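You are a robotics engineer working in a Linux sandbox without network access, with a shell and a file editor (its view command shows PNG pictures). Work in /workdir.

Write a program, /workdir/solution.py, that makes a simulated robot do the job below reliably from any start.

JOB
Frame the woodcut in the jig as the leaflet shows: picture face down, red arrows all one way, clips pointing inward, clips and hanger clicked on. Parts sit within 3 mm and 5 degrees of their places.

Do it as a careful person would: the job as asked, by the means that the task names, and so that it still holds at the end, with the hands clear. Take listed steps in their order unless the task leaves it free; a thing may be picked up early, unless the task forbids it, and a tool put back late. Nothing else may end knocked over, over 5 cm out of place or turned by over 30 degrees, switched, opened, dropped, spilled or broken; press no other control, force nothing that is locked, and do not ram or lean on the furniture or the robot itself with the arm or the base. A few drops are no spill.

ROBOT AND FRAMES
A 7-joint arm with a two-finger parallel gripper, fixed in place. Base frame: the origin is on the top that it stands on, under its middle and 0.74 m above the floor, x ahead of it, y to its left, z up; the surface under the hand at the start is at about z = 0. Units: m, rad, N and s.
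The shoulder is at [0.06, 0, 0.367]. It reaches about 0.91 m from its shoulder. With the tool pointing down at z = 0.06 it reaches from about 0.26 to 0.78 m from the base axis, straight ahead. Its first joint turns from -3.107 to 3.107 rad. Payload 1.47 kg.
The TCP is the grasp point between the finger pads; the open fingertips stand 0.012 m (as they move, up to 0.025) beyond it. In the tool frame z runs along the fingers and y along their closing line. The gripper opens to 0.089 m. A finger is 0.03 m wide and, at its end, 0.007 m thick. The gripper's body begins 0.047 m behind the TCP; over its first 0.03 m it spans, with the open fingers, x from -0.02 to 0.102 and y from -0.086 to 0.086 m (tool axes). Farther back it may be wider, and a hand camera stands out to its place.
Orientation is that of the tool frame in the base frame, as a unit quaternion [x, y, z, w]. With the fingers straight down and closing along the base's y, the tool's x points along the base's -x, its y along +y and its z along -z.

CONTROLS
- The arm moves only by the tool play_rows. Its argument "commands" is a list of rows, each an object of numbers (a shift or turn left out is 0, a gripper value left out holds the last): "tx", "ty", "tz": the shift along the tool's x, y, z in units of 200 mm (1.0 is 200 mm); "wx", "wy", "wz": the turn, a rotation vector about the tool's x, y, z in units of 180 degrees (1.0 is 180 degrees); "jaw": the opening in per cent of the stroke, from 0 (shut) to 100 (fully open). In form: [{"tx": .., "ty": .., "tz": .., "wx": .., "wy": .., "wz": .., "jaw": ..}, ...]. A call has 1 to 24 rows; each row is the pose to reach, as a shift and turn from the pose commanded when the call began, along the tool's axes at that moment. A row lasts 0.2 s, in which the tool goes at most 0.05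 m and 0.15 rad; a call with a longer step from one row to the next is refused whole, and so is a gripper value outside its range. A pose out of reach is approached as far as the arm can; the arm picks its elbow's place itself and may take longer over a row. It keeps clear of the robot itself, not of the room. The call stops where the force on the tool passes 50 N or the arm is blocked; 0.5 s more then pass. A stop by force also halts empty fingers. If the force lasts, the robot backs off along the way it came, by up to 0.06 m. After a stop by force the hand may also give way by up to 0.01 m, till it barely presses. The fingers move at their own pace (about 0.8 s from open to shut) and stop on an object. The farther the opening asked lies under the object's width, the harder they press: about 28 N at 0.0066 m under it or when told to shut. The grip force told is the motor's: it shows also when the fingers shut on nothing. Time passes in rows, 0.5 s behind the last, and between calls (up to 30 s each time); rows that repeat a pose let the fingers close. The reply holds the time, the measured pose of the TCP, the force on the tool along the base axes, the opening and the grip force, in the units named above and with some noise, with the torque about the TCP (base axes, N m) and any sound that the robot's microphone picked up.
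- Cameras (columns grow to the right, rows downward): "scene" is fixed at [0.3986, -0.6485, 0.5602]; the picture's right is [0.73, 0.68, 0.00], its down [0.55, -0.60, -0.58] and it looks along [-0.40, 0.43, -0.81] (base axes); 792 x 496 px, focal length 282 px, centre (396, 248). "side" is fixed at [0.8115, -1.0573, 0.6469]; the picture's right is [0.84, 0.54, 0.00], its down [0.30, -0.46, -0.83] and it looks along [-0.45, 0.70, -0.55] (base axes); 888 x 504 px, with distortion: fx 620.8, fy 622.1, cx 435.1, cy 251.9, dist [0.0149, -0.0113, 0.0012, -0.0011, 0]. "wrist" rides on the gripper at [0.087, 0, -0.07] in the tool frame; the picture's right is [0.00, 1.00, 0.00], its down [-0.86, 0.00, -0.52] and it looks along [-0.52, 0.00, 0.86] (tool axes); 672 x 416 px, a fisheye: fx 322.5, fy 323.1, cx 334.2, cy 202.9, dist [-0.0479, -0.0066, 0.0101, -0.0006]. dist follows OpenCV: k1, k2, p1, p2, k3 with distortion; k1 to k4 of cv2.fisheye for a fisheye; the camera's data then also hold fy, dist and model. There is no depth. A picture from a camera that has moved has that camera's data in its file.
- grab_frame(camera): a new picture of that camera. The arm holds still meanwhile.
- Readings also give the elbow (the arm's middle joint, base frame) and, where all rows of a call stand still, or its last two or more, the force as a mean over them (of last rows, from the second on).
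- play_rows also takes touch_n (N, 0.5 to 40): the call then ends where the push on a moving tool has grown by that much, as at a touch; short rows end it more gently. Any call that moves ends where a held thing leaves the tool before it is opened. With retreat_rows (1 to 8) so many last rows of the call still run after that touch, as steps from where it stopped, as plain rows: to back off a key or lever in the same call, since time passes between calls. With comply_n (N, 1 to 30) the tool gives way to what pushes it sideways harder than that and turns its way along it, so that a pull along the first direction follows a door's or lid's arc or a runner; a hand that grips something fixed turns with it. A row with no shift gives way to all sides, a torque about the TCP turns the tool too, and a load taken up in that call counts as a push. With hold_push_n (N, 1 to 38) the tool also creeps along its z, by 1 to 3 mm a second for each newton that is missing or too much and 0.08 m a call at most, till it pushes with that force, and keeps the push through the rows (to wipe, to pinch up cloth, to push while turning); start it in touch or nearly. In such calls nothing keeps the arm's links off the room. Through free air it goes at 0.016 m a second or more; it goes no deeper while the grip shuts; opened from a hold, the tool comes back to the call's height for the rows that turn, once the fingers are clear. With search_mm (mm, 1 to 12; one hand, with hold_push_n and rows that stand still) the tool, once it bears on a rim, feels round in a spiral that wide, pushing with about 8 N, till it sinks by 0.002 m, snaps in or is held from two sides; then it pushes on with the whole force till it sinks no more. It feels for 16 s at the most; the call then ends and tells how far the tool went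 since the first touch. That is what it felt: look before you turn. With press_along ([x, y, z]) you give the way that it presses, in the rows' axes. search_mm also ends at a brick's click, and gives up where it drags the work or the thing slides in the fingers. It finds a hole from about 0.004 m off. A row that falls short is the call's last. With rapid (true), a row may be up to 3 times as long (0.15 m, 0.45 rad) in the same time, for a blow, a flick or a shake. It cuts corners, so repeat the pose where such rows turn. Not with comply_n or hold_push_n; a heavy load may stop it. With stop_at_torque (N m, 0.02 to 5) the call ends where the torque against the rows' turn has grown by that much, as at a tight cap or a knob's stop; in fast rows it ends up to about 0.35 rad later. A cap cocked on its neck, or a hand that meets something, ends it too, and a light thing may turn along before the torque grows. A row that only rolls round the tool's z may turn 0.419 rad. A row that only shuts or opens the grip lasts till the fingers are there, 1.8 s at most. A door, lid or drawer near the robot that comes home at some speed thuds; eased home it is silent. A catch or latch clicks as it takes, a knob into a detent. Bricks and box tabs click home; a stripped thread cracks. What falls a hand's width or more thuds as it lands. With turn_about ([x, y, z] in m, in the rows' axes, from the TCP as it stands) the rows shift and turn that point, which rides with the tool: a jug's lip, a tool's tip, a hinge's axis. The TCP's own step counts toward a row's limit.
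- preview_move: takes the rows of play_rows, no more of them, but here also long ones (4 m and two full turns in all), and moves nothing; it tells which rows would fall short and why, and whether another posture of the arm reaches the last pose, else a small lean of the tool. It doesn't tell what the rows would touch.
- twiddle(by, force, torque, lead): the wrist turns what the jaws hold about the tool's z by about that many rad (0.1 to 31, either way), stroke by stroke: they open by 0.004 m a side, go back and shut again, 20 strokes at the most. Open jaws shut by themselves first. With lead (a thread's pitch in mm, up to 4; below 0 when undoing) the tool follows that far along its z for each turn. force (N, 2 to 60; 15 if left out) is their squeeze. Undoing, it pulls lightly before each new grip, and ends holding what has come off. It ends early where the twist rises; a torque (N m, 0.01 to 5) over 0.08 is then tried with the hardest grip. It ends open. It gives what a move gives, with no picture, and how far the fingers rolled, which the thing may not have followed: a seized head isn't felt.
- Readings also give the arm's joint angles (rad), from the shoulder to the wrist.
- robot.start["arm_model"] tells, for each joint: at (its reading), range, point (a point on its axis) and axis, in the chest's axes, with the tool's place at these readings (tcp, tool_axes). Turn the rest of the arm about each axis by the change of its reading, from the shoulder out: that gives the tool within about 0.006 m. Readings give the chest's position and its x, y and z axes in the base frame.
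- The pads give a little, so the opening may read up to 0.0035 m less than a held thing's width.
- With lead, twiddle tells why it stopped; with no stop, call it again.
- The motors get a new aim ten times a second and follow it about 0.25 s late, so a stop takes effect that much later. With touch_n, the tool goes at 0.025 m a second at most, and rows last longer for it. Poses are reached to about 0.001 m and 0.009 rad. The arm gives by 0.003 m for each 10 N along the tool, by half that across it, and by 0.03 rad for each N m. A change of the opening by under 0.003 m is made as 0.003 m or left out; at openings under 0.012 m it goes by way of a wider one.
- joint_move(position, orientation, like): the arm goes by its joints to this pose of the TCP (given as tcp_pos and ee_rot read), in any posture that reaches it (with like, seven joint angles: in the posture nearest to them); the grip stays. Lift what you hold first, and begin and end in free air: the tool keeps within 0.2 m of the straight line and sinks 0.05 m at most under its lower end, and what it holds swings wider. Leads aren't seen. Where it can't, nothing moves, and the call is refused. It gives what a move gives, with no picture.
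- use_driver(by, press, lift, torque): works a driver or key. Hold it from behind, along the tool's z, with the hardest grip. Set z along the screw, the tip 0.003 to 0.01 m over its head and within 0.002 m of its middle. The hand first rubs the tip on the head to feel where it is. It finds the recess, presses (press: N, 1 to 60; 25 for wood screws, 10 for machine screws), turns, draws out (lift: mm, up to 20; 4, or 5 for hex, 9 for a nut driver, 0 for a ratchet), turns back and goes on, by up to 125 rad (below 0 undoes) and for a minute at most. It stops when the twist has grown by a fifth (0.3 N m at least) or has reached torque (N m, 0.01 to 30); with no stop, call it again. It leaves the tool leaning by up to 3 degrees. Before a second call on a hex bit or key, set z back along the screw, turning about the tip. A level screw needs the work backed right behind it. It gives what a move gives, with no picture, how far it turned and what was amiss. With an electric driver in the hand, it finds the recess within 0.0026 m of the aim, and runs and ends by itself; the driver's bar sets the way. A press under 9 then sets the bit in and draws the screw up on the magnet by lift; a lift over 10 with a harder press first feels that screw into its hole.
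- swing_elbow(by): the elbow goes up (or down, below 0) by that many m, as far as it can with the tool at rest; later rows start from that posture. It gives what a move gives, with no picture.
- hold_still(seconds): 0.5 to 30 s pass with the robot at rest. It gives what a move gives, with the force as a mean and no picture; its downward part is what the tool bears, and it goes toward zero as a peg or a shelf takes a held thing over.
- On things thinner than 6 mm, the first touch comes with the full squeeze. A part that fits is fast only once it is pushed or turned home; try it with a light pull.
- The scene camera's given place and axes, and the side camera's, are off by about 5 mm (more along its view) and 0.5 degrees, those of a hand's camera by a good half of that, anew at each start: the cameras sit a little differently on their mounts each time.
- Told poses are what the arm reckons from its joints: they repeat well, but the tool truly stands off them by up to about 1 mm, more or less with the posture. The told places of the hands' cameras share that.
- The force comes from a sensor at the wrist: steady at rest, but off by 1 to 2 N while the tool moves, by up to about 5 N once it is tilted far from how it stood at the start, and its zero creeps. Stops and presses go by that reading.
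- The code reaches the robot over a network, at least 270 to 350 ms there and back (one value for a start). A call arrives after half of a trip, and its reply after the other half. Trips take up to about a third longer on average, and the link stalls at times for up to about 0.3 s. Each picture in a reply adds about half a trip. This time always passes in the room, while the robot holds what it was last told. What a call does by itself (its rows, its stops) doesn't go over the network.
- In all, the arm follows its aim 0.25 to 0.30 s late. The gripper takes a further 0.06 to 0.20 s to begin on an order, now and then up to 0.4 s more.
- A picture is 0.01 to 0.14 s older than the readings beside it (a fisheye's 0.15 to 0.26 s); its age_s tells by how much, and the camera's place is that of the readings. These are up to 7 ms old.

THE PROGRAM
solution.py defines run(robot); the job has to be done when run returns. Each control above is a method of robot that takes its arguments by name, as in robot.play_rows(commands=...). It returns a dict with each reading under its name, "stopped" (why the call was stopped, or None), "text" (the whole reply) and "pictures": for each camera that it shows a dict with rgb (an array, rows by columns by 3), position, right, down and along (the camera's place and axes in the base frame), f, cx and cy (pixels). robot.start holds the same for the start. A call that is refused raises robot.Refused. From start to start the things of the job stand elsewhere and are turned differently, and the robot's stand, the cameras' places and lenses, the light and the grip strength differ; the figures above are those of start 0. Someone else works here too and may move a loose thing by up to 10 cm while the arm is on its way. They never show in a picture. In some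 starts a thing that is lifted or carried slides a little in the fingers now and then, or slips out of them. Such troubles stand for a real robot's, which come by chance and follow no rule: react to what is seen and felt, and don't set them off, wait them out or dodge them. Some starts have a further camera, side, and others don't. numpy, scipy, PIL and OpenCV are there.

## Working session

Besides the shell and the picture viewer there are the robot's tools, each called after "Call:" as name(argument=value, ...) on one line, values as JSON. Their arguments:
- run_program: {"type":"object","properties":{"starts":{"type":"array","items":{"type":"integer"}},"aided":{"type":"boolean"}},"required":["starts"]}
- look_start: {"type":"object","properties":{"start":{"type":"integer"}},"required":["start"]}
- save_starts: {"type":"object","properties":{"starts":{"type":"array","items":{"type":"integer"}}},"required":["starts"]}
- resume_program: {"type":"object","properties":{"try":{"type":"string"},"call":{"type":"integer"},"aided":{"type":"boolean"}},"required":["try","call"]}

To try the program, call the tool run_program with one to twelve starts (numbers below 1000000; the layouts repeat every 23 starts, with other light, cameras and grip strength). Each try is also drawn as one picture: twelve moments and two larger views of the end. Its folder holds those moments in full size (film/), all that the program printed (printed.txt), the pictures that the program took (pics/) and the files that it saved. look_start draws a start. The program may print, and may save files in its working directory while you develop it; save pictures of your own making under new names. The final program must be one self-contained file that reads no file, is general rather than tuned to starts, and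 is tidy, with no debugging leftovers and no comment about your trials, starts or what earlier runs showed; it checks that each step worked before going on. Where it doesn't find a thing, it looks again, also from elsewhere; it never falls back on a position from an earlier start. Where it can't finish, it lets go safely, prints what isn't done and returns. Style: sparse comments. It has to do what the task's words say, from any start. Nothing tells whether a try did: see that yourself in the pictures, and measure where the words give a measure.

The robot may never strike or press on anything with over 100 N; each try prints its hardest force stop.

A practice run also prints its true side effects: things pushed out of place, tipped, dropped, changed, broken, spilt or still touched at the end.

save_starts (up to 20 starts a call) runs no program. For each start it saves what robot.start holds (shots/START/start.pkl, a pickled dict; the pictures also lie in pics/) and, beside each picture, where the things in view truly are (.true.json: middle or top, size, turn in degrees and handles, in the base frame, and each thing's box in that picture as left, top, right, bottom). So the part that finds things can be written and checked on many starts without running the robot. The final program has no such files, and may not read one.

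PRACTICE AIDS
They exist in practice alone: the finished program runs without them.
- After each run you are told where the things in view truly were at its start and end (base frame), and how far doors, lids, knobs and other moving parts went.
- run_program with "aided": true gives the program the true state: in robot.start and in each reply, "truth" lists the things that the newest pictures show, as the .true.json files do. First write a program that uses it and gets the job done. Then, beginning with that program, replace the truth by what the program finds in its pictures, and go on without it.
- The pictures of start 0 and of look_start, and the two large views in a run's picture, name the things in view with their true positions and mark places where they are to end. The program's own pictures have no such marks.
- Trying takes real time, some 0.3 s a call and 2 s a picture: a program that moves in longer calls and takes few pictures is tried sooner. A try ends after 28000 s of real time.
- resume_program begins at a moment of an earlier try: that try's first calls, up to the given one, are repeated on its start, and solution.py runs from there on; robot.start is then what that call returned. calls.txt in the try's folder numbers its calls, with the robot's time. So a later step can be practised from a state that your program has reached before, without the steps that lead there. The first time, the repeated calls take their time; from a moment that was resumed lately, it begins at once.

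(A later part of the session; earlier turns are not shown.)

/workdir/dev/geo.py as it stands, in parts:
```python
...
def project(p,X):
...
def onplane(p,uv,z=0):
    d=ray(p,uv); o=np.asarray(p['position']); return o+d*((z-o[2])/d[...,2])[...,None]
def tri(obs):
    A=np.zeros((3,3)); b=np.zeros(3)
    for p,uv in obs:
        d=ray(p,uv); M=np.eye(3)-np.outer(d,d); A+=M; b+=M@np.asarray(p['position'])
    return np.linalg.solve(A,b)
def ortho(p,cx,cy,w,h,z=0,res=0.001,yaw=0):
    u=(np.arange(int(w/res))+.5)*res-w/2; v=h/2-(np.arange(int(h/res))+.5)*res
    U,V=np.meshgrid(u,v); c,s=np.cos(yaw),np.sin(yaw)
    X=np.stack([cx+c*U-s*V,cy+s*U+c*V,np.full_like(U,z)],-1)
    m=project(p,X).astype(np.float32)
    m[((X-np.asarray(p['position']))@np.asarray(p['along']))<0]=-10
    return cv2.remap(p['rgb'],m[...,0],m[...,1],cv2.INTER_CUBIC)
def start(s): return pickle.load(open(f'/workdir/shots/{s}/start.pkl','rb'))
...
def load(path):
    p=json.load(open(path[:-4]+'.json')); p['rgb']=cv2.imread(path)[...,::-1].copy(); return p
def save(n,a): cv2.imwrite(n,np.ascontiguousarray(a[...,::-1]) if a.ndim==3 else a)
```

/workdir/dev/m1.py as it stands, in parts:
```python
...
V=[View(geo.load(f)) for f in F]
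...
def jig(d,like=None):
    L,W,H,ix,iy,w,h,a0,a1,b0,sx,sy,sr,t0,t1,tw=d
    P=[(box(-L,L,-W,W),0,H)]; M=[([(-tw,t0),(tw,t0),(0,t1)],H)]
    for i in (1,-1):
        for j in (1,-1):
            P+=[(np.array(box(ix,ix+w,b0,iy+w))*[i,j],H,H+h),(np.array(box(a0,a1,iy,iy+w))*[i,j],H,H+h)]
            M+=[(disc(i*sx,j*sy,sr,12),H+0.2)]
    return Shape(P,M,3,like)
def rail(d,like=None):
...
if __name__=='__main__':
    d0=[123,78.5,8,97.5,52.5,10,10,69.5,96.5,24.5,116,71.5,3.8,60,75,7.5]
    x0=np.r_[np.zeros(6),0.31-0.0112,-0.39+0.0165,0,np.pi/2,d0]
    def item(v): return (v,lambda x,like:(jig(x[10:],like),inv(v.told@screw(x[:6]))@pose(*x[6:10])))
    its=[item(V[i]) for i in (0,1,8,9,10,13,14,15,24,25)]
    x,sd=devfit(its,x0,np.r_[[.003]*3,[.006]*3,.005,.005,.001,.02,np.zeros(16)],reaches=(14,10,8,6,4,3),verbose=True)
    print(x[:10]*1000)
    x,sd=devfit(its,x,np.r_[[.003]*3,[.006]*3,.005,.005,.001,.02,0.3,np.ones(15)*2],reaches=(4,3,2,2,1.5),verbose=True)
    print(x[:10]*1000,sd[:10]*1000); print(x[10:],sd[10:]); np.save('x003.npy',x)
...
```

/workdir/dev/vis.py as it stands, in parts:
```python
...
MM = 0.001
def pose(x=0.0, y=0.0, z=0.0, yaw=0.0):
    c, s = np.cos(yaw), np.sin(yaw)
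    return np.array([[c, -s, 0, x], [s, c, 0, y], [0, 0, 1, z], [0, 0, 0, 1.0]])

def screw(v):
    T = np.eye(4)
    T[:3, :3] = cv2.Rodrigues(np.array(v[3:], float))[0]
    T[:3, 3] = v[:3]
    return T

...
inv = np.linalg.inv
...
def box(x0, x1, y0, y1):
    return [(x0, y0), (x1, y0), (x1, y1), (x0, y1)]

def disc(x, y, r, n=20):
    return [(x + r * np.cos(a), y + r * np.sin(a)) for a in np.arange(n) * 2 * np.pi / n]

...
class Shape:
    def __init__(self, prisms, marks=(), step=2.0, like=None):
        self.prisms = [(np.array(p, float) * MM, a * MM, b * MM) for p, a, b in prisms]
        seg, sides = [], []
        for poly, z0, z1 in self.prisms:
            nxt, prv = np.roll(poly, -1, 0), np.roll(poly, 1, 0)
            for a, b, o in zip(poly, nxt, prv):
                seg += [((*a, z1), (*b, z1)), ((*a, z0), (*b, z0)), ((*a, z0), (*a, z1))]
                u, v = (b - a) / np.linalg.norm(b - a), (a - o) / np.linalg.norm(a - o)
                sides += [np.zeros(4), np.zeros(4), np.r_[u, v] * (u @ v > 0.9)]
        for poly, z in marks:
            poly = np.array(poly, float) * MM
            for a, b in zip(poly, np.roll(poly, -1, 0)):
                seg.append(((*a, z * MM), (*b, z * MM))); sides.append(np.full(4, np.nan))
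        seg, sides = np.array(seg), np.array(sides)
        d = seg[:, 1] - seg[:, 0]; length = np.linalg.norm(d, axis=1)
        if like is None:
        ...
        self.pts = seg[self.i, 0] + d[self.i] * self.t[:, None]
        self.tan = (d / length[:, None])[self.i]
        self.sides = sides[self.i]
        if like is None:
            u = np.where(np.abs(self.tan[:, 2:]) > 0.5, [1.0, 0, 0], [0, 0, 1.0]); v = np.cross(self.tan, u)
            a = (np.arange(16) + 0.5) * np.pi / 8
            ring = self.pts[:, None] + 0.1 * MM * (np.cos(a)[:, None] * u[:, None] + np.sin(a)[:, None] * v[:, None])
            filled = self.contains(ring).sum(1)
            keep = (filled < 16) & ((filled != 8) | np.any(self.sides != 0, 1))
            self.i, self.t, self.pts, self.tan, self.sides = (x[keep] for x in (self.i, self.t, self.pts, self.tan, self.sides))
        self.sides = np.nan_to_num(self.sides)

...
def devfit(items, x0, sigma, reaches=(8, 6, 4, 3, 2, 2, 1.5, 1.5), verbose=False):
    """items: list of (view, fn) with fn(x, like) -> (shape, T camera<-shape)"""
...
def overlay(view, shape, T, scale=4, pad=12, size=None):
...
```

View /workdir/v/a.png

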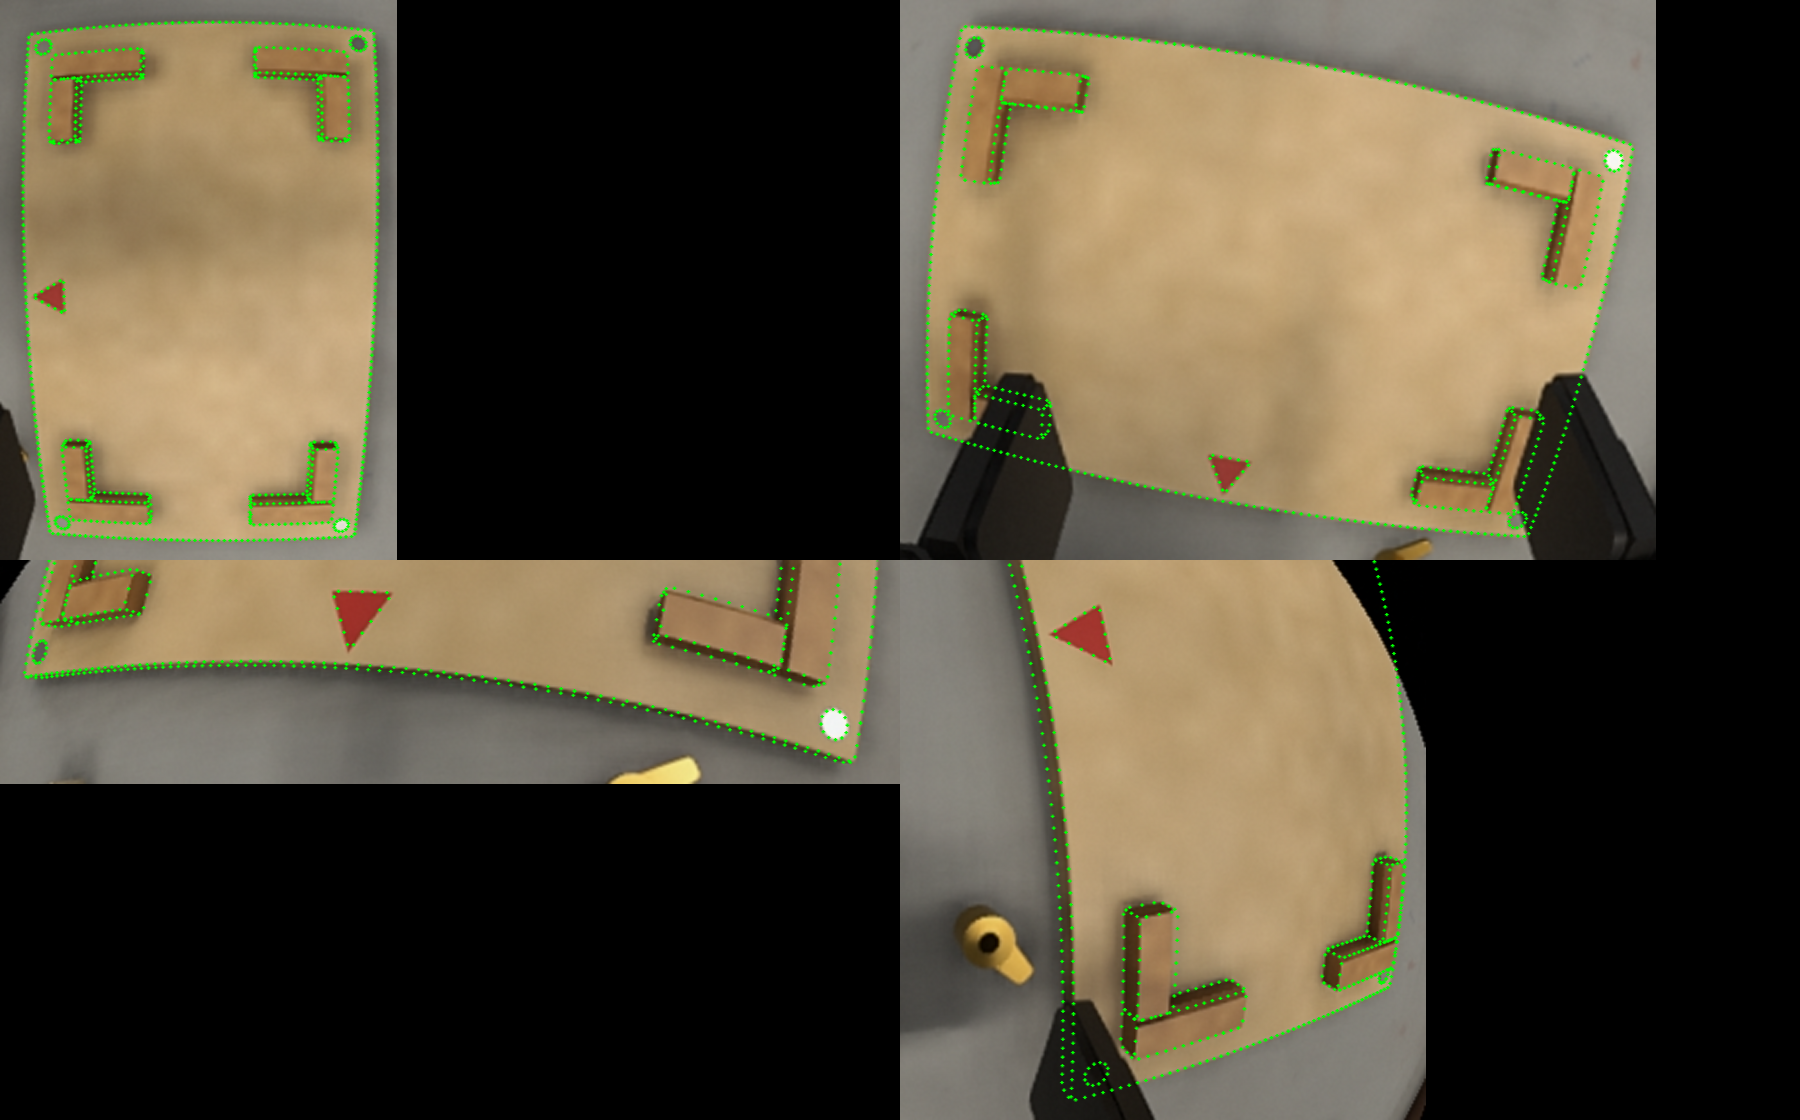

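```bash
cd /workdir/dev; python3 - <<'E'
import re
s=open('vis.py').read()
s=s.replace("""        self.prisms = [(np.array(p, float) * MM, a * MM, b * MM) for p, a, b in prisms]
        seg, sides = [], []
        for poly, z0, z1 in self.prisms:
            nxt, prv = np.roll(poly, -1, 0), np.roll(poly, 1, 0)
            for a, b, o in zip(poly, nxt, prv):
                seg += [((*a, z1), (*b, z1)), ((*a, z0), (*b, z0)), ((*a, z0), (*a, z1))]
""","""        self.prisms = [(np.array(p[0], float) * MM, p[1] * MM, p[2] * MM) for p in prisms]
        seg, sides = [], []
        for (poly, z0, z1), given in zip(self.prisms, prisms):
            foot = np.array(given[3], float) * MM if len(given) > 3 else poly
            nxt, prv = np.roll(poly, -1, 0), np.roll(poly, 1, 0)
            for a, b, o, fa, fb in zip(poly, nxt, prv, foot, np.roll(foot, -1, 0)):
                seg += [((*a, z1), (*b, z1)), ((*fa, z0), (*fb, z0)), ((*fa, z0), (*a, z1))]
""")
s=s.replace("((filled != 8) | np.any(self.sides != 0, 1))","((filled != 8) | np.any(self.sides != 0, 1) | keep_flat)").replace("step=2.0, like=None):","step=2.0, like=None, keep_flat=False):")
open('vis.py','w').write(s)
s=open('m1.py').read()
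s=s.replace("sr,t0,t1,tw=d\n    P=[(box(-L,L,-W,W),0,H)]","sr,t0,t1,tw,sl=d\n    P=[(box(-L,L,-W,W),0,H)]")
s=s.replace("P+=[(np.array(box(ix,ix+w,b0,iy+w))*[i,j],H,H+h),(np.array(box(a0,a1,iy,iy+w))*[i,j],H,H+h)]","P+=[(np.array(box(ix+sl,ix+w,b0,iy+w))*[i,j],H,H+h,np.array(box(ix,ix+w,b0,iy+w))*[i,j]),(np.array(box(a0,a1,iy+sl,iy+w))*[i,j],H,H+h,np.array(box(a0,a1,iy,iy+w))*[i,j])]")
s=s.replace("return Shape(P,M,3,like)","return Shape(P,M,3,like,True)")
s=s.replace("d0=[123,78.5,8,97.5,52.5,10,10,69.5,96.5,24.5,116,71.5,3.8,60,75,7.5]","d0=[125,80,9,97.5,52.5,12,9,69.5,97.5,24.5,117.5,72.3,4,61,76.5,8,1]").replace("np.zeros(16)","np.zeros(17)").replace("0.3,np.ones(15)*2","np.ones(17)*2").replace("0.31-0.0112,-0.39+0.0165","0.299,-0.379").replace(".005,.005,.001,.02,np.ones",".005,.005,.00001,.02,np.ones").replace(".005,.005,.001,.02,np.zeros",".005,.005,.00001,.02,np.zeros")
open('m1.py','w').write(s)
E
python3 m1.py
cat > m2.py <<'E'
from m1 import *
X=np.load('x003.npy'); M=screw(X[:6])
def run(name,fn,d0,p0,idx,sig=1.0,sep=False):
    n=len(idx)
    x0=np.r_[p0[0],p0[1],0,np.radians(p0[2]),np.zeros(2*n),d0]
    def item(v,k): return (v,lambda x,like:(fn(x[4+2*n:],like),inv(v.told@M)@pose(x[0]+x[4+2*k],x[1]+x[5+2*k],x[2],x[3])))
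    its=[item(V[i],k) for k,i in enumerate(idx)]
    x,sd=devfit(its,x0,np.r_[.003,.003,0,.05,np.ones(2*n)*.0005,np.zeros(len(d0))],reaches=(6,5,4,3))
    x,sd=devfit(its,x,np.r_[.003,.003,0.001,.05,np.ones(2*n)*.0005,np.ones(len(d0))*sig],reaches=(4,3,3,2,2,1.5),verbose=True)
    print(name,x[:3]*1000,np.degrees(x[3]),x[4:4+2*n]*1000); print('   ',x[4+2*n:]); print('   ',sd[4+2*n:])
    return [overlay(v,*f(x,None),size=(600,330)) for v,f in its]
o=[]
c=np.array([.459,-.29])-0.003*np.array([np.cos(np.radians(197)),np.sin(np.radians(197))])
o+=run('long',rail,[97,22,6,22,10,8,11,3,5,8.5,2,0,7],(*c,107),[14,15,13])[:2]
c=np.array([.561,-.071])-0.003*np.array([np.cos(np.radians(26)),np.sin(np.radians(26))])
o+=run('short',rail,[52,22,6,22,10,8,11,3,5,8.5,2,0,7],(*c,-64),[17,18,16])[:2]
c=np.array([.527,-.063])-0.003*np.array([np.cos(np.radians(28)),np.sin(np.radians(28))])
o+=run('short',rail,[52,22,6,22,10,8,11,3,5,8.5,2,0,7],(*c,-62),[19,20])[:2]
o+=run('key',key,[8.5,3,5,17],(.61,-.269,162),[23,22,21,17,18,20])[:2]
o+=run('clip',clip,[6.5,11,2.3,19.5,4.2,3,2.5],(.565-.0065,-.196,2),[21,22,17,18,19,23])[:2]
o+=run('back',back,[74,29,12,15,16,10,2,7,-50,7,18,5.5],(.231,-.147,98),[25,24,0])[:2]
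geo.save('../v/a.png',np.vstack([np.hstack(o[k:k+3]) for k in range(0,12,3)]))
E
python3 m2.py
```

```text
  n 664 med 0.32;  n 549 med 0.3;  n 390 med 0.36;  n 357 med 0.29;  n 451 med 0.36;  n 307 med 0.24;  n 262 med 0.32;  n 61 med 0.77;  n 408 med 0.29;  n 467 med 0.37;
[  -1.45    4.11   -3.28   -5.78    5.58   -2.18  299.12 -379.29    0.01 1570.6 ]
  n 660 med 0.16;  n 559 med 0.18;  n 370 med 0.2;  n 354 med 0.18;  n 445 med 0.2;  n 307 med 0.13;  n 262 med 0.35;  n 66 med 0.64;  n 411 med 0.25;  n 467 med 0.36;
[  -1.17    3.96   -3.4    -6.35    4.72   -2.6   299.15 -379.21    0.01 1570.9 ] [0.05 0.05 0.08 0.21 0.2  0.14 0.01 0.02 0.01 0.16]
[124.84  79.84   9.08  97.78  52.75  11.87   9.24  69.5   97.75  24.52 117.41  72.14   3.9   61.07  76.66   7.86   1.74] [0.03 0.02 0.08 0.04 0.04 0.05 0.05 0.05 0.07 0.06 0.06 0.06 0.04 0.1  0.25 0.14 0.05]
  n 420 med 0.11;  n 666 med 0.15;  n 714 med 0.1;
long [ 461.02 -288.02   -0.22] 107.2525414101349 [-0.36  0.23  0.23 -0.16  0.1  -0.04]
    [97.25 22.47  5.41 22.14  8.68  8.   12.83  1.91  3.88  8.49  1.74  0.84  6.39]
    [0.16 0.05 0.06 0.11 0.08 1.   0.08 0.17 0.19 0.08 0.05 0.11 0.24]
  n 421 med 0.14;  n 375 med 0.18;  n 391 med 0.12;
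short [557.59 -71.33   0.82] -63.597420273747026 [-0.3   0.18  0.11 -0.07  0.16 -0.09]
    [51.86 22.05  5.78 21.59  9.4   8.   10.94  0.65  5.    8.5   1.42  0.2   6.7 ]
    [0.13 0.07 0.12 0.08 0.36 1.   0.07 0.09 0.25 0.08 0.06 0.23 0.3 ]
  n 37 med 0.22;  n 107 med 0.07;
short [530.24 -65.39   1.04] -63.79661226490257 [-0.08 -0.67  0.24  0.64]
    [51.43 22.44  4.15 22.44 11.28  8.   11.24  3.17  5.    8.5   2.    0.    7.  ]
    [0.64 0.64 0.2  0.26 0.32 1.   0.76 0.89 1.   1.   1.   1.   1.  ]
  n 148 med 0.12;  n 188 med 0.23;  n 170 med 0.17;  n 182 med 0.1;  n 182 med 0.1;  n 182 med 0.16;
key [ 609.32 -269.24    0.56] 161.82203676630567 [ 0.06  0.85  0.22 -1.58  0.27  0.87 -0.5   0.48  0.76 -0.63 -0.82  0.01]
    [ 8.53  2.85  4.88 16.3 ]
    [0.03 0.05 0.03 0.09]
  n 107 med 0.31;  n 109 med 0.23;  n 109 med 0.14;  n 106 med 0.12;  n 108 med 0.19;  n 107 med 0.2;
clip [ 557.98 -196.22    0.24] 1.8890859659515782 [ 0.37  1.1  -0.27 -1.28 -0.32  0.25  0.49 -0.27 -0.31 -0.52  0.02  0.72]
    [ 6.6  10.78  2.5  18.66  5.36  2.95  2.27]
    [0.03 0.1  0.05 0.09 0.11 0.07 0.1 ]
  n 635 med 0.18;  n 649 med 0.11;  n 21 med 0.06;
back [ 229.9  -147.04    0.59] 98.2883542734836 [ 0.11  0.44 -0.42 -0.71  0.27  0.27]
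    [ 74.79  29.3   13.79  13.81  15.76   8.22   1.76   6.72 -50.66   5.94  18.16   5.99]
    [0.14 0.06 0.59 0.59 0.07 0.1  0.05 0.33 0.13 0.11 0.33 0.17]
```

View /workdir/v/a.png

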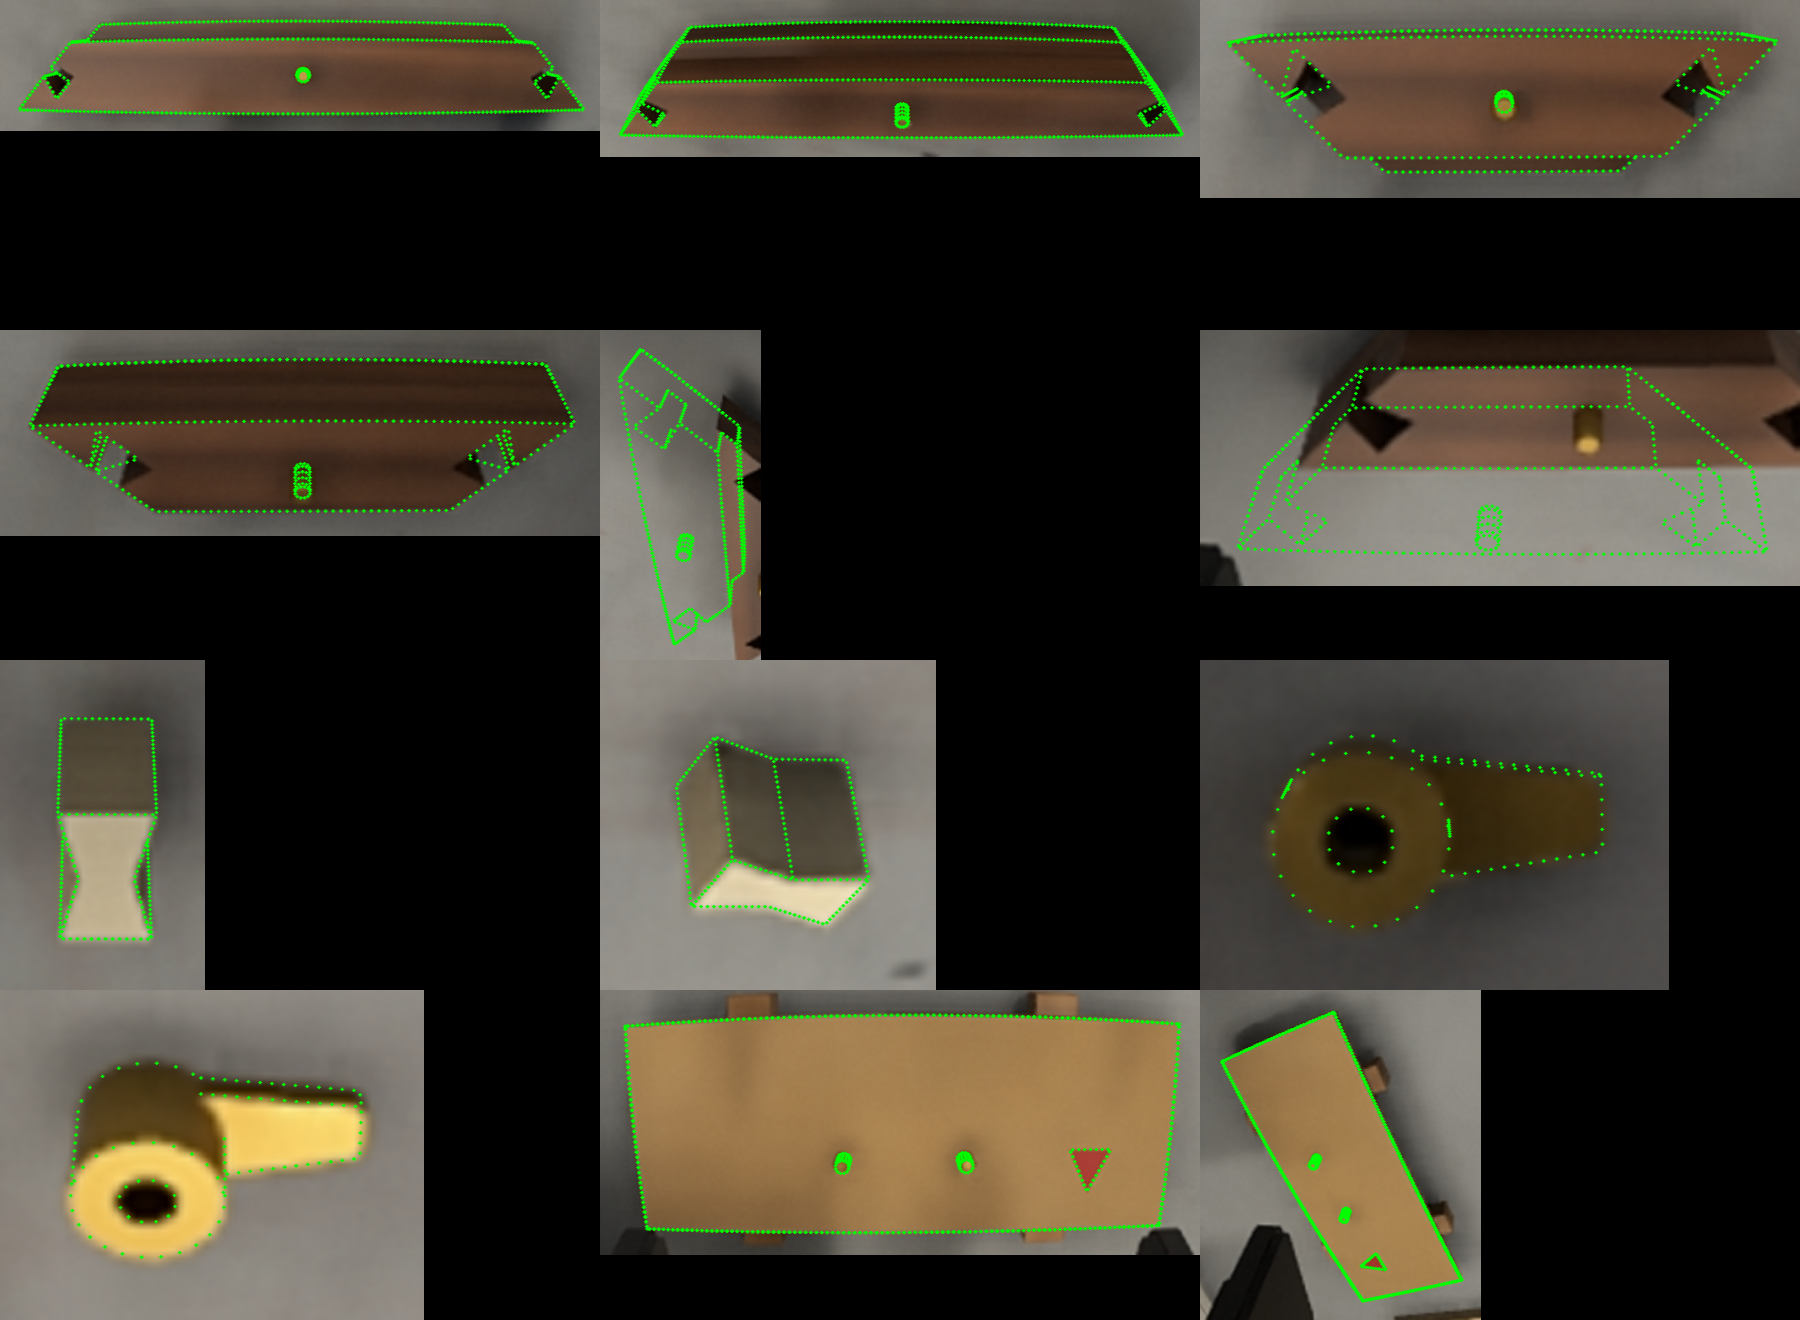

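```bash
cd /workdir/dev; cat > m3.py <<'E'
exec(open('m2.py').read().split("o=[]")[0])
o=[]
o+=run('long',rail,[97,22,6,22,10,8,14,3.3,5.3,8.9,1.8,0.5,7],(.461,-.288,107),[14,15,13])[:2]
o+=run('short',rail,[52,22,6,22,10,8,14,3.3,5.3,8.9,1.8,0.5,7],(.5576,-.0713,-64),[17,18,16])[:2]
def hanger(d,like=None):
    L,W,h,hx,r,b,H,t0,t1=d
    n=5; xs=np.linspace(b,-b,2*n+1)
    br=[(-b,W),(b,W)]+[(x,-(t1 if k%2 else t0)) for k,x in enumerate(xs)]
    return Shape([(box(b,L,-W,W),0,h),(box(-L,-b,-W,W),0,h),(br,h,H)],[(disc(hx,0,r,12),h),(disc(-hx,0,r,12),h)],1,like)
a=geo.ortho({**V[8].pic},0.16,-0.42,0.07,0.07,z=0.004,res=0.0001)
p=[geo.tri([(dict(v.pic,position=(v.told@M)[:3,3],right=(v.told@M)[:3,0],down=(v.told@M)[:3,1],along=(v.told@M)[:3,2]),uv) for v,uv in zip((V[8],V[9]),q)]) for q in ([(250.3,206.8),(292,111.5)],[(317.2,201),(325,180)])]
print(p,np.linalg.norm(p[0]-p[1])); c=(p[0]+p[1])/2; d=p[0]-p[1]
o+=run('hanger',hanger,[22,5,5,16,2.3,11.5,7,3.5,5.5],(c[0],c[1],np.degrees(np.arctan2(d[1],d[0]))+180),[8,9,0,10])[:2]
geo.save('../v/a.png',np.vstack([np.hstack(o[k:k+3]) for k in range(0,6,3)]))
E
python3 m3.py
python3 - <<'E'
from geo import *
a=start(14)['pictures']['side']['rgb'][150:500,560:888]
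b=start(16)['pictures']['side']['rgb'][20:220,300:560]
c=start(17)['pictures']['side']['rgb'][0:250,180:450]
o=np.zeros((700,1900,3),np.uint8)
o[:700,:656]=cv2.resize(a,None,fx=2,fy=2,interpolation=cv2.INTER_CUBIC); o[:500,660:1310]=cv2.resize(b,None,fx=2.5,fy=2.5,interpolation=cv2.INTER_CUBIC); o[:500,1320:1860]=cv2.resize(c,None,fx=2,fy=2,interpolation=cv2.INTER_CUBIC)
save('../v/b.png',((o/255.)**0.6*255).astype(np.uint8))
E
```

```text
  n 428 med 0.11;  n 667 med 0.14;  n 716 med 0.09;
long [ 461.05 -288.01   -0.29] 107.25381942264964 [-0.38  0.22  0.26 -0.17  0.12 -0.06]
    [97.29 22.48  5.41 22.16  8.68  8.   13.46  2.7   4.75  8.5   1.74  0.85  6.42]
    [0.15 0.05 0.06 0.11 0.08 1.   0.06 0.12 0.16 0.07 0.05 0.11 0.24]
  n 433 med 0.15;  n 392 med 0.16;  n 407 med 0.11;
short [557.59 -71.31   0.8 ] -63.594599683911916 [-0.31  0.2   0.13 -0.09  0.18 -0.11]
    [51.87 22.06  5.76 21.59  9.43  8.   13.44  3.09  5.04  8.52  1.54  0.92  6.02]
    [0.12 0.07 0.09 0.08 0.24 1.   0.04 0.05 0.1  0.07 0.06 0.19 0.29]
[array([ 0.15, -0.4 ,  0.01]), array([ 0.16, -0.43,  0.01])] 0.03184964675170694
  n 201 med 0.22;  n 194 med 0.3;  n 187 med 0.2;  n 212 med 0.2;
hanger [ 154.31 -416.18    0.36] 285.2936241480142 [-0.17  0.25  0.08 -0.1  -0.01 -0.02  0.1  -0.14]
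    [22.1   5.09  5.47 16.14  2.26 11.19  9.53  4.35  4.71]
    [0.09 0.03 0.2  0.09 0.05 0.07 0.24 0.17 0.16]
```

View /workdir/v/a.png

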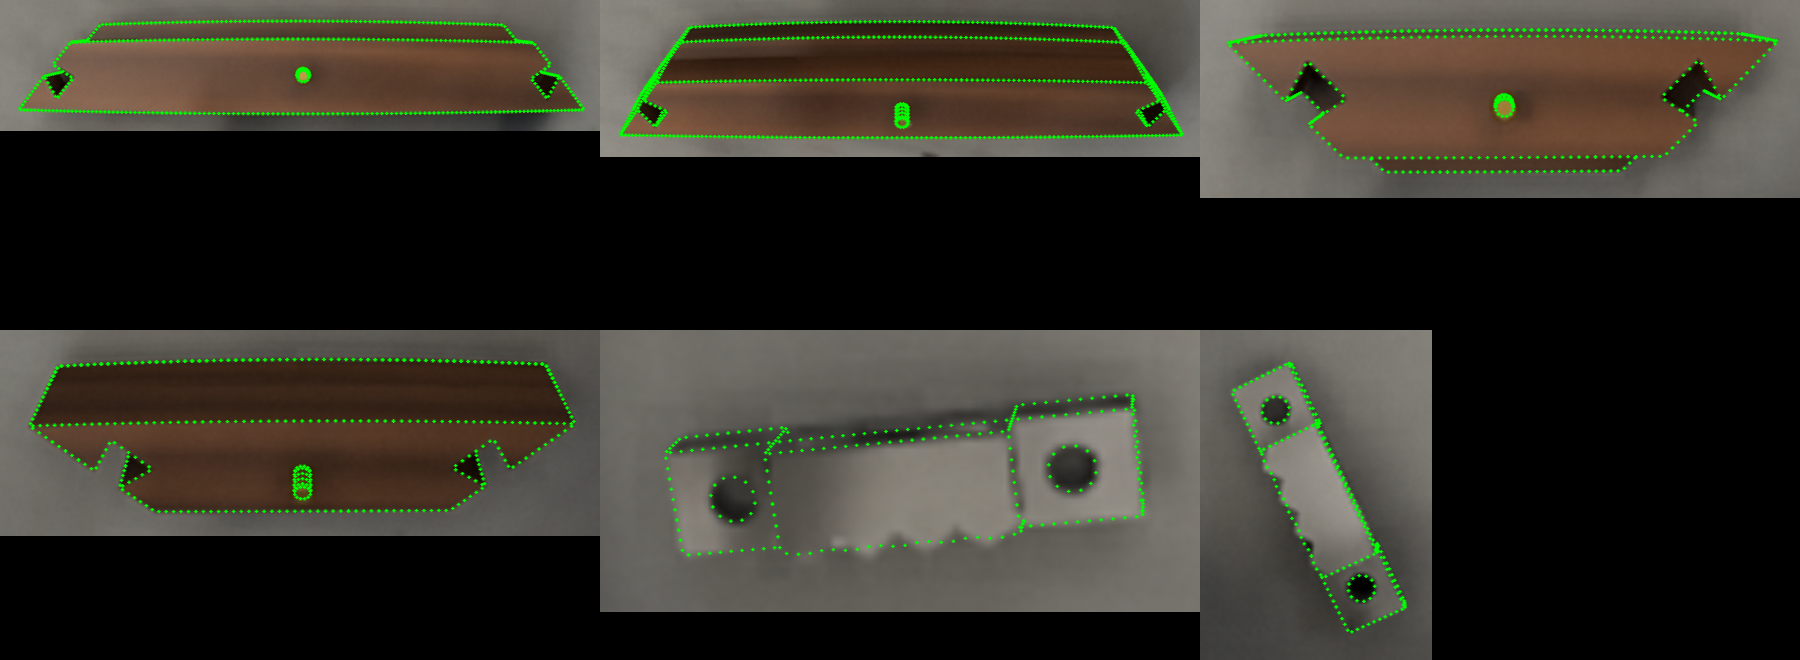

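View /workdir/v/b.png

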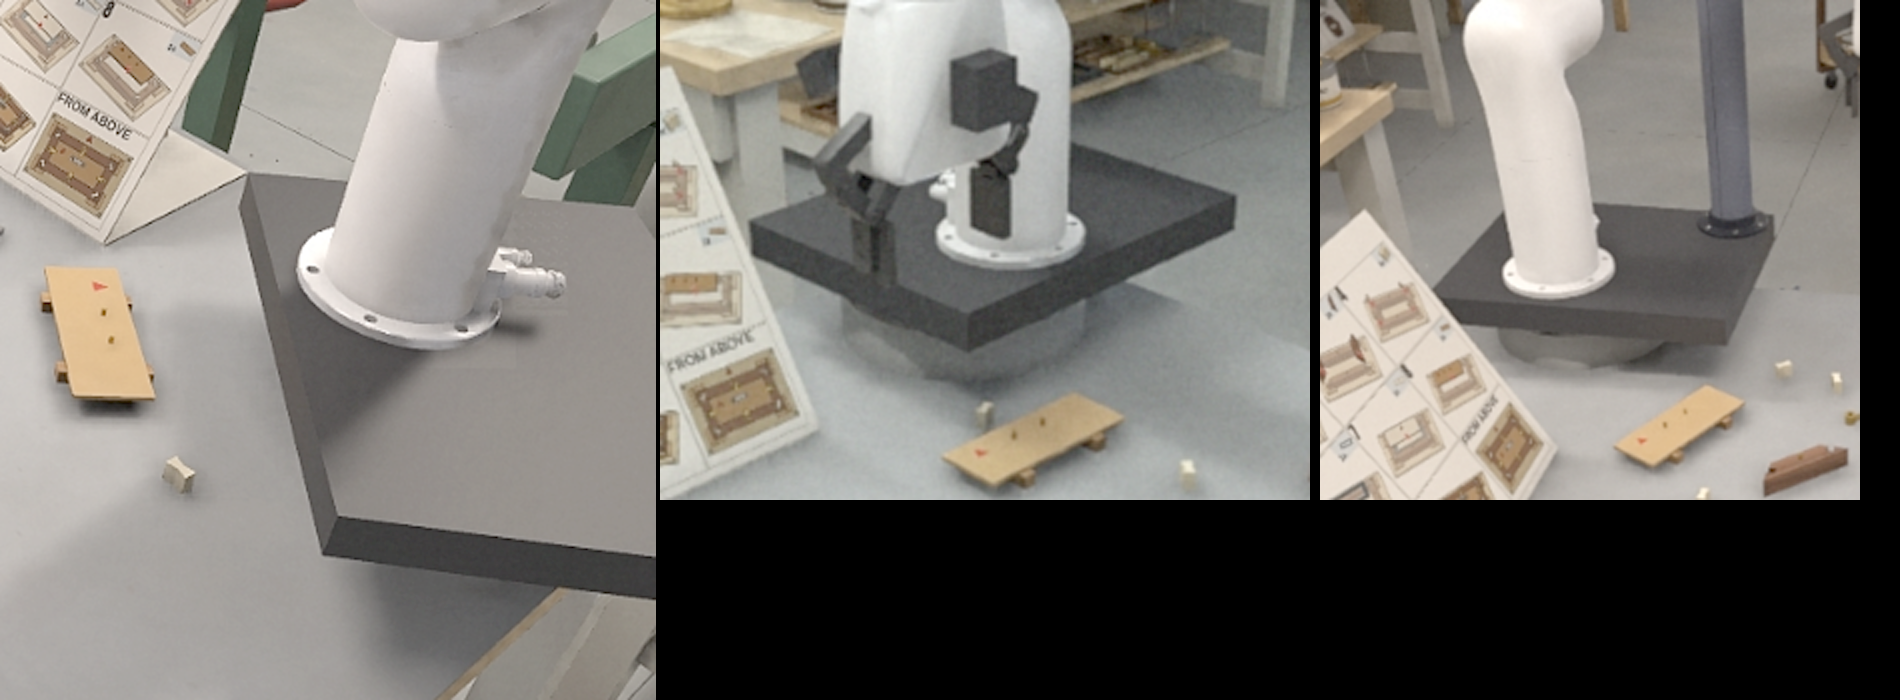

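```bash
cd /workdir/dev; python3 - <<'E'
from geo import *
from scipy.spatial.transform import Rotation as Rot
np.set_printoptions(precision=3,suppress=True,linewidth=160)
S=start(14)['pictures']['side']
print(onplane(S,[(684,236.5),(729,408)],0.1), [onplane(S,(722,426.5),z) for z in (0.06,0.07,0.08)])
S=start(16)['pictures']['side']
print(onplane(S,[(423,145.2),(337,108),(530,98)],0.1),[onplane(S,(423,160),z) for z in (0.06,0.07,0.08)])
# zero configuration
m=start(0)['arm_model']; P=np.array(m['point']); A=np.array(m['axis']); t=np.array(m['tcp']); R=np.array(m['tool_axes']).T
for i in range(7):
    r=Rot.from_rotvec(-m['at'][i]*A[i]/np.linalg.norm(A[i])).as_matrix(); p=P[i].copy()
    P[i:]=(P[i:]-p)@r.T+p; A[i:]=A[i:]@r.T; t=r@(t-p)+p; R=r@R
print(np.c_[P,A].round(4),t,R,sep='\n'); print(m['range'])
# hand seen from the side: sample plane y_tool=0
out=[]
for s,c in [(0,'side'),(11,'side'),(13,'side'),(19,'side'),(3,'side'),(8,'side')]:
    d=start(s); p=d['pictures'][c]; tcp=np.array(d['tcp_pos']); R=Rot.from_quat(d['ee_rot']).as_matrix()
    u=(np.arange(320)-160)*0.001; v=(np.arange(400)-350)*0.001; U,V=np.meshgrid(u,v)
    ax=1 if s==8 else 0
    X=tcp+U[...,None]*R[:,ax]+V[...,None]*R[:,2]; mm=project(p,X).astype(np.float32)
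    a=cv2.resize(cv2.remap(p['rgb'],mm[...,0],mm[...,1],cv2.INTER_CUBIC),None,fx=2,fy=2); a=((a/255.)**0.6*255).astype(np.uint8)
    for k in range(-150,151,50): cv2.line(a,((k+160)*2,0),((k+160)*2,800),(0,255,0),1)
    for k in range(-350,51,50): cv2.line(a,(0,(k+350)*2),(640,(k+350)*2),(0,255,0),1); cv2.putText(a,str(k),(0,(k+350)*2),0,0.5,(255,255,0),1)
    out.append(a); print(s,(p['position']-tcp)@R)
save('../v/a.png',np.hstack([out[0],out[2],out[5]]))
E
```

```text
[[ 0.134 -0.151  0.1  ]
 [ 0.133  0.203  0.1  ]] [array([0.13 , 0.195, 0.06 ]), array([0.134, 0.204, 0.07 ]), array([0.138, 0.213, 0.08 ])]
[[ 0.133 -0.124  0.1  ]
 [-0.138 -0.123  0.1  ]
 [ 0.13   0.223  0.1  ]] [array([ 0.121, -0.113,  0.06 ]), array([ 0.135, -0.127,  0.07 ]), array([ 0.15 , -0.141,  0.08 ])]
[[ 0.06   0.     0.     0.     0.     1.   ]
 [ 0.06   0.     0.     0.     1.    -0.   ]
 [ 0.06   0.     0.293  0.     0.     1.   ]
 [ 0.113 -0.     0.293  0.     1.    -0.   ]
 [ 0.035  0.     0.636  0.     0.     1.   ]
 [ 0.035  0.     0.636 -0.     1.    -0.   ]
 [-0.041  0.     0.733 -0.     0.     1.   ]]
[-0.041 -0.     0.882]
[[-1.  0. -0.]
 [-0. -1.  0.]
 [-0.  0.  1.]]
[[-3.05433, 3.05433], [-2.02458, 2.05949], [-3.05433, 3.05433], [-0.05236, 3.15905], [-3.05433, 3.05433], [-1.65806, 3.10669], [-3.05433, 3.05433]]
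0 [-0.306 -0.928 -0.395]
11 [-0.356 -0.798 -0.64 ]
13 [ 0.082  0.804 -0.624]
19 [ 0.015  0.832 -0.491]
3 [-0.463 -0.981 -0.937]
8 [-0.967  0.073 -0.755]
```

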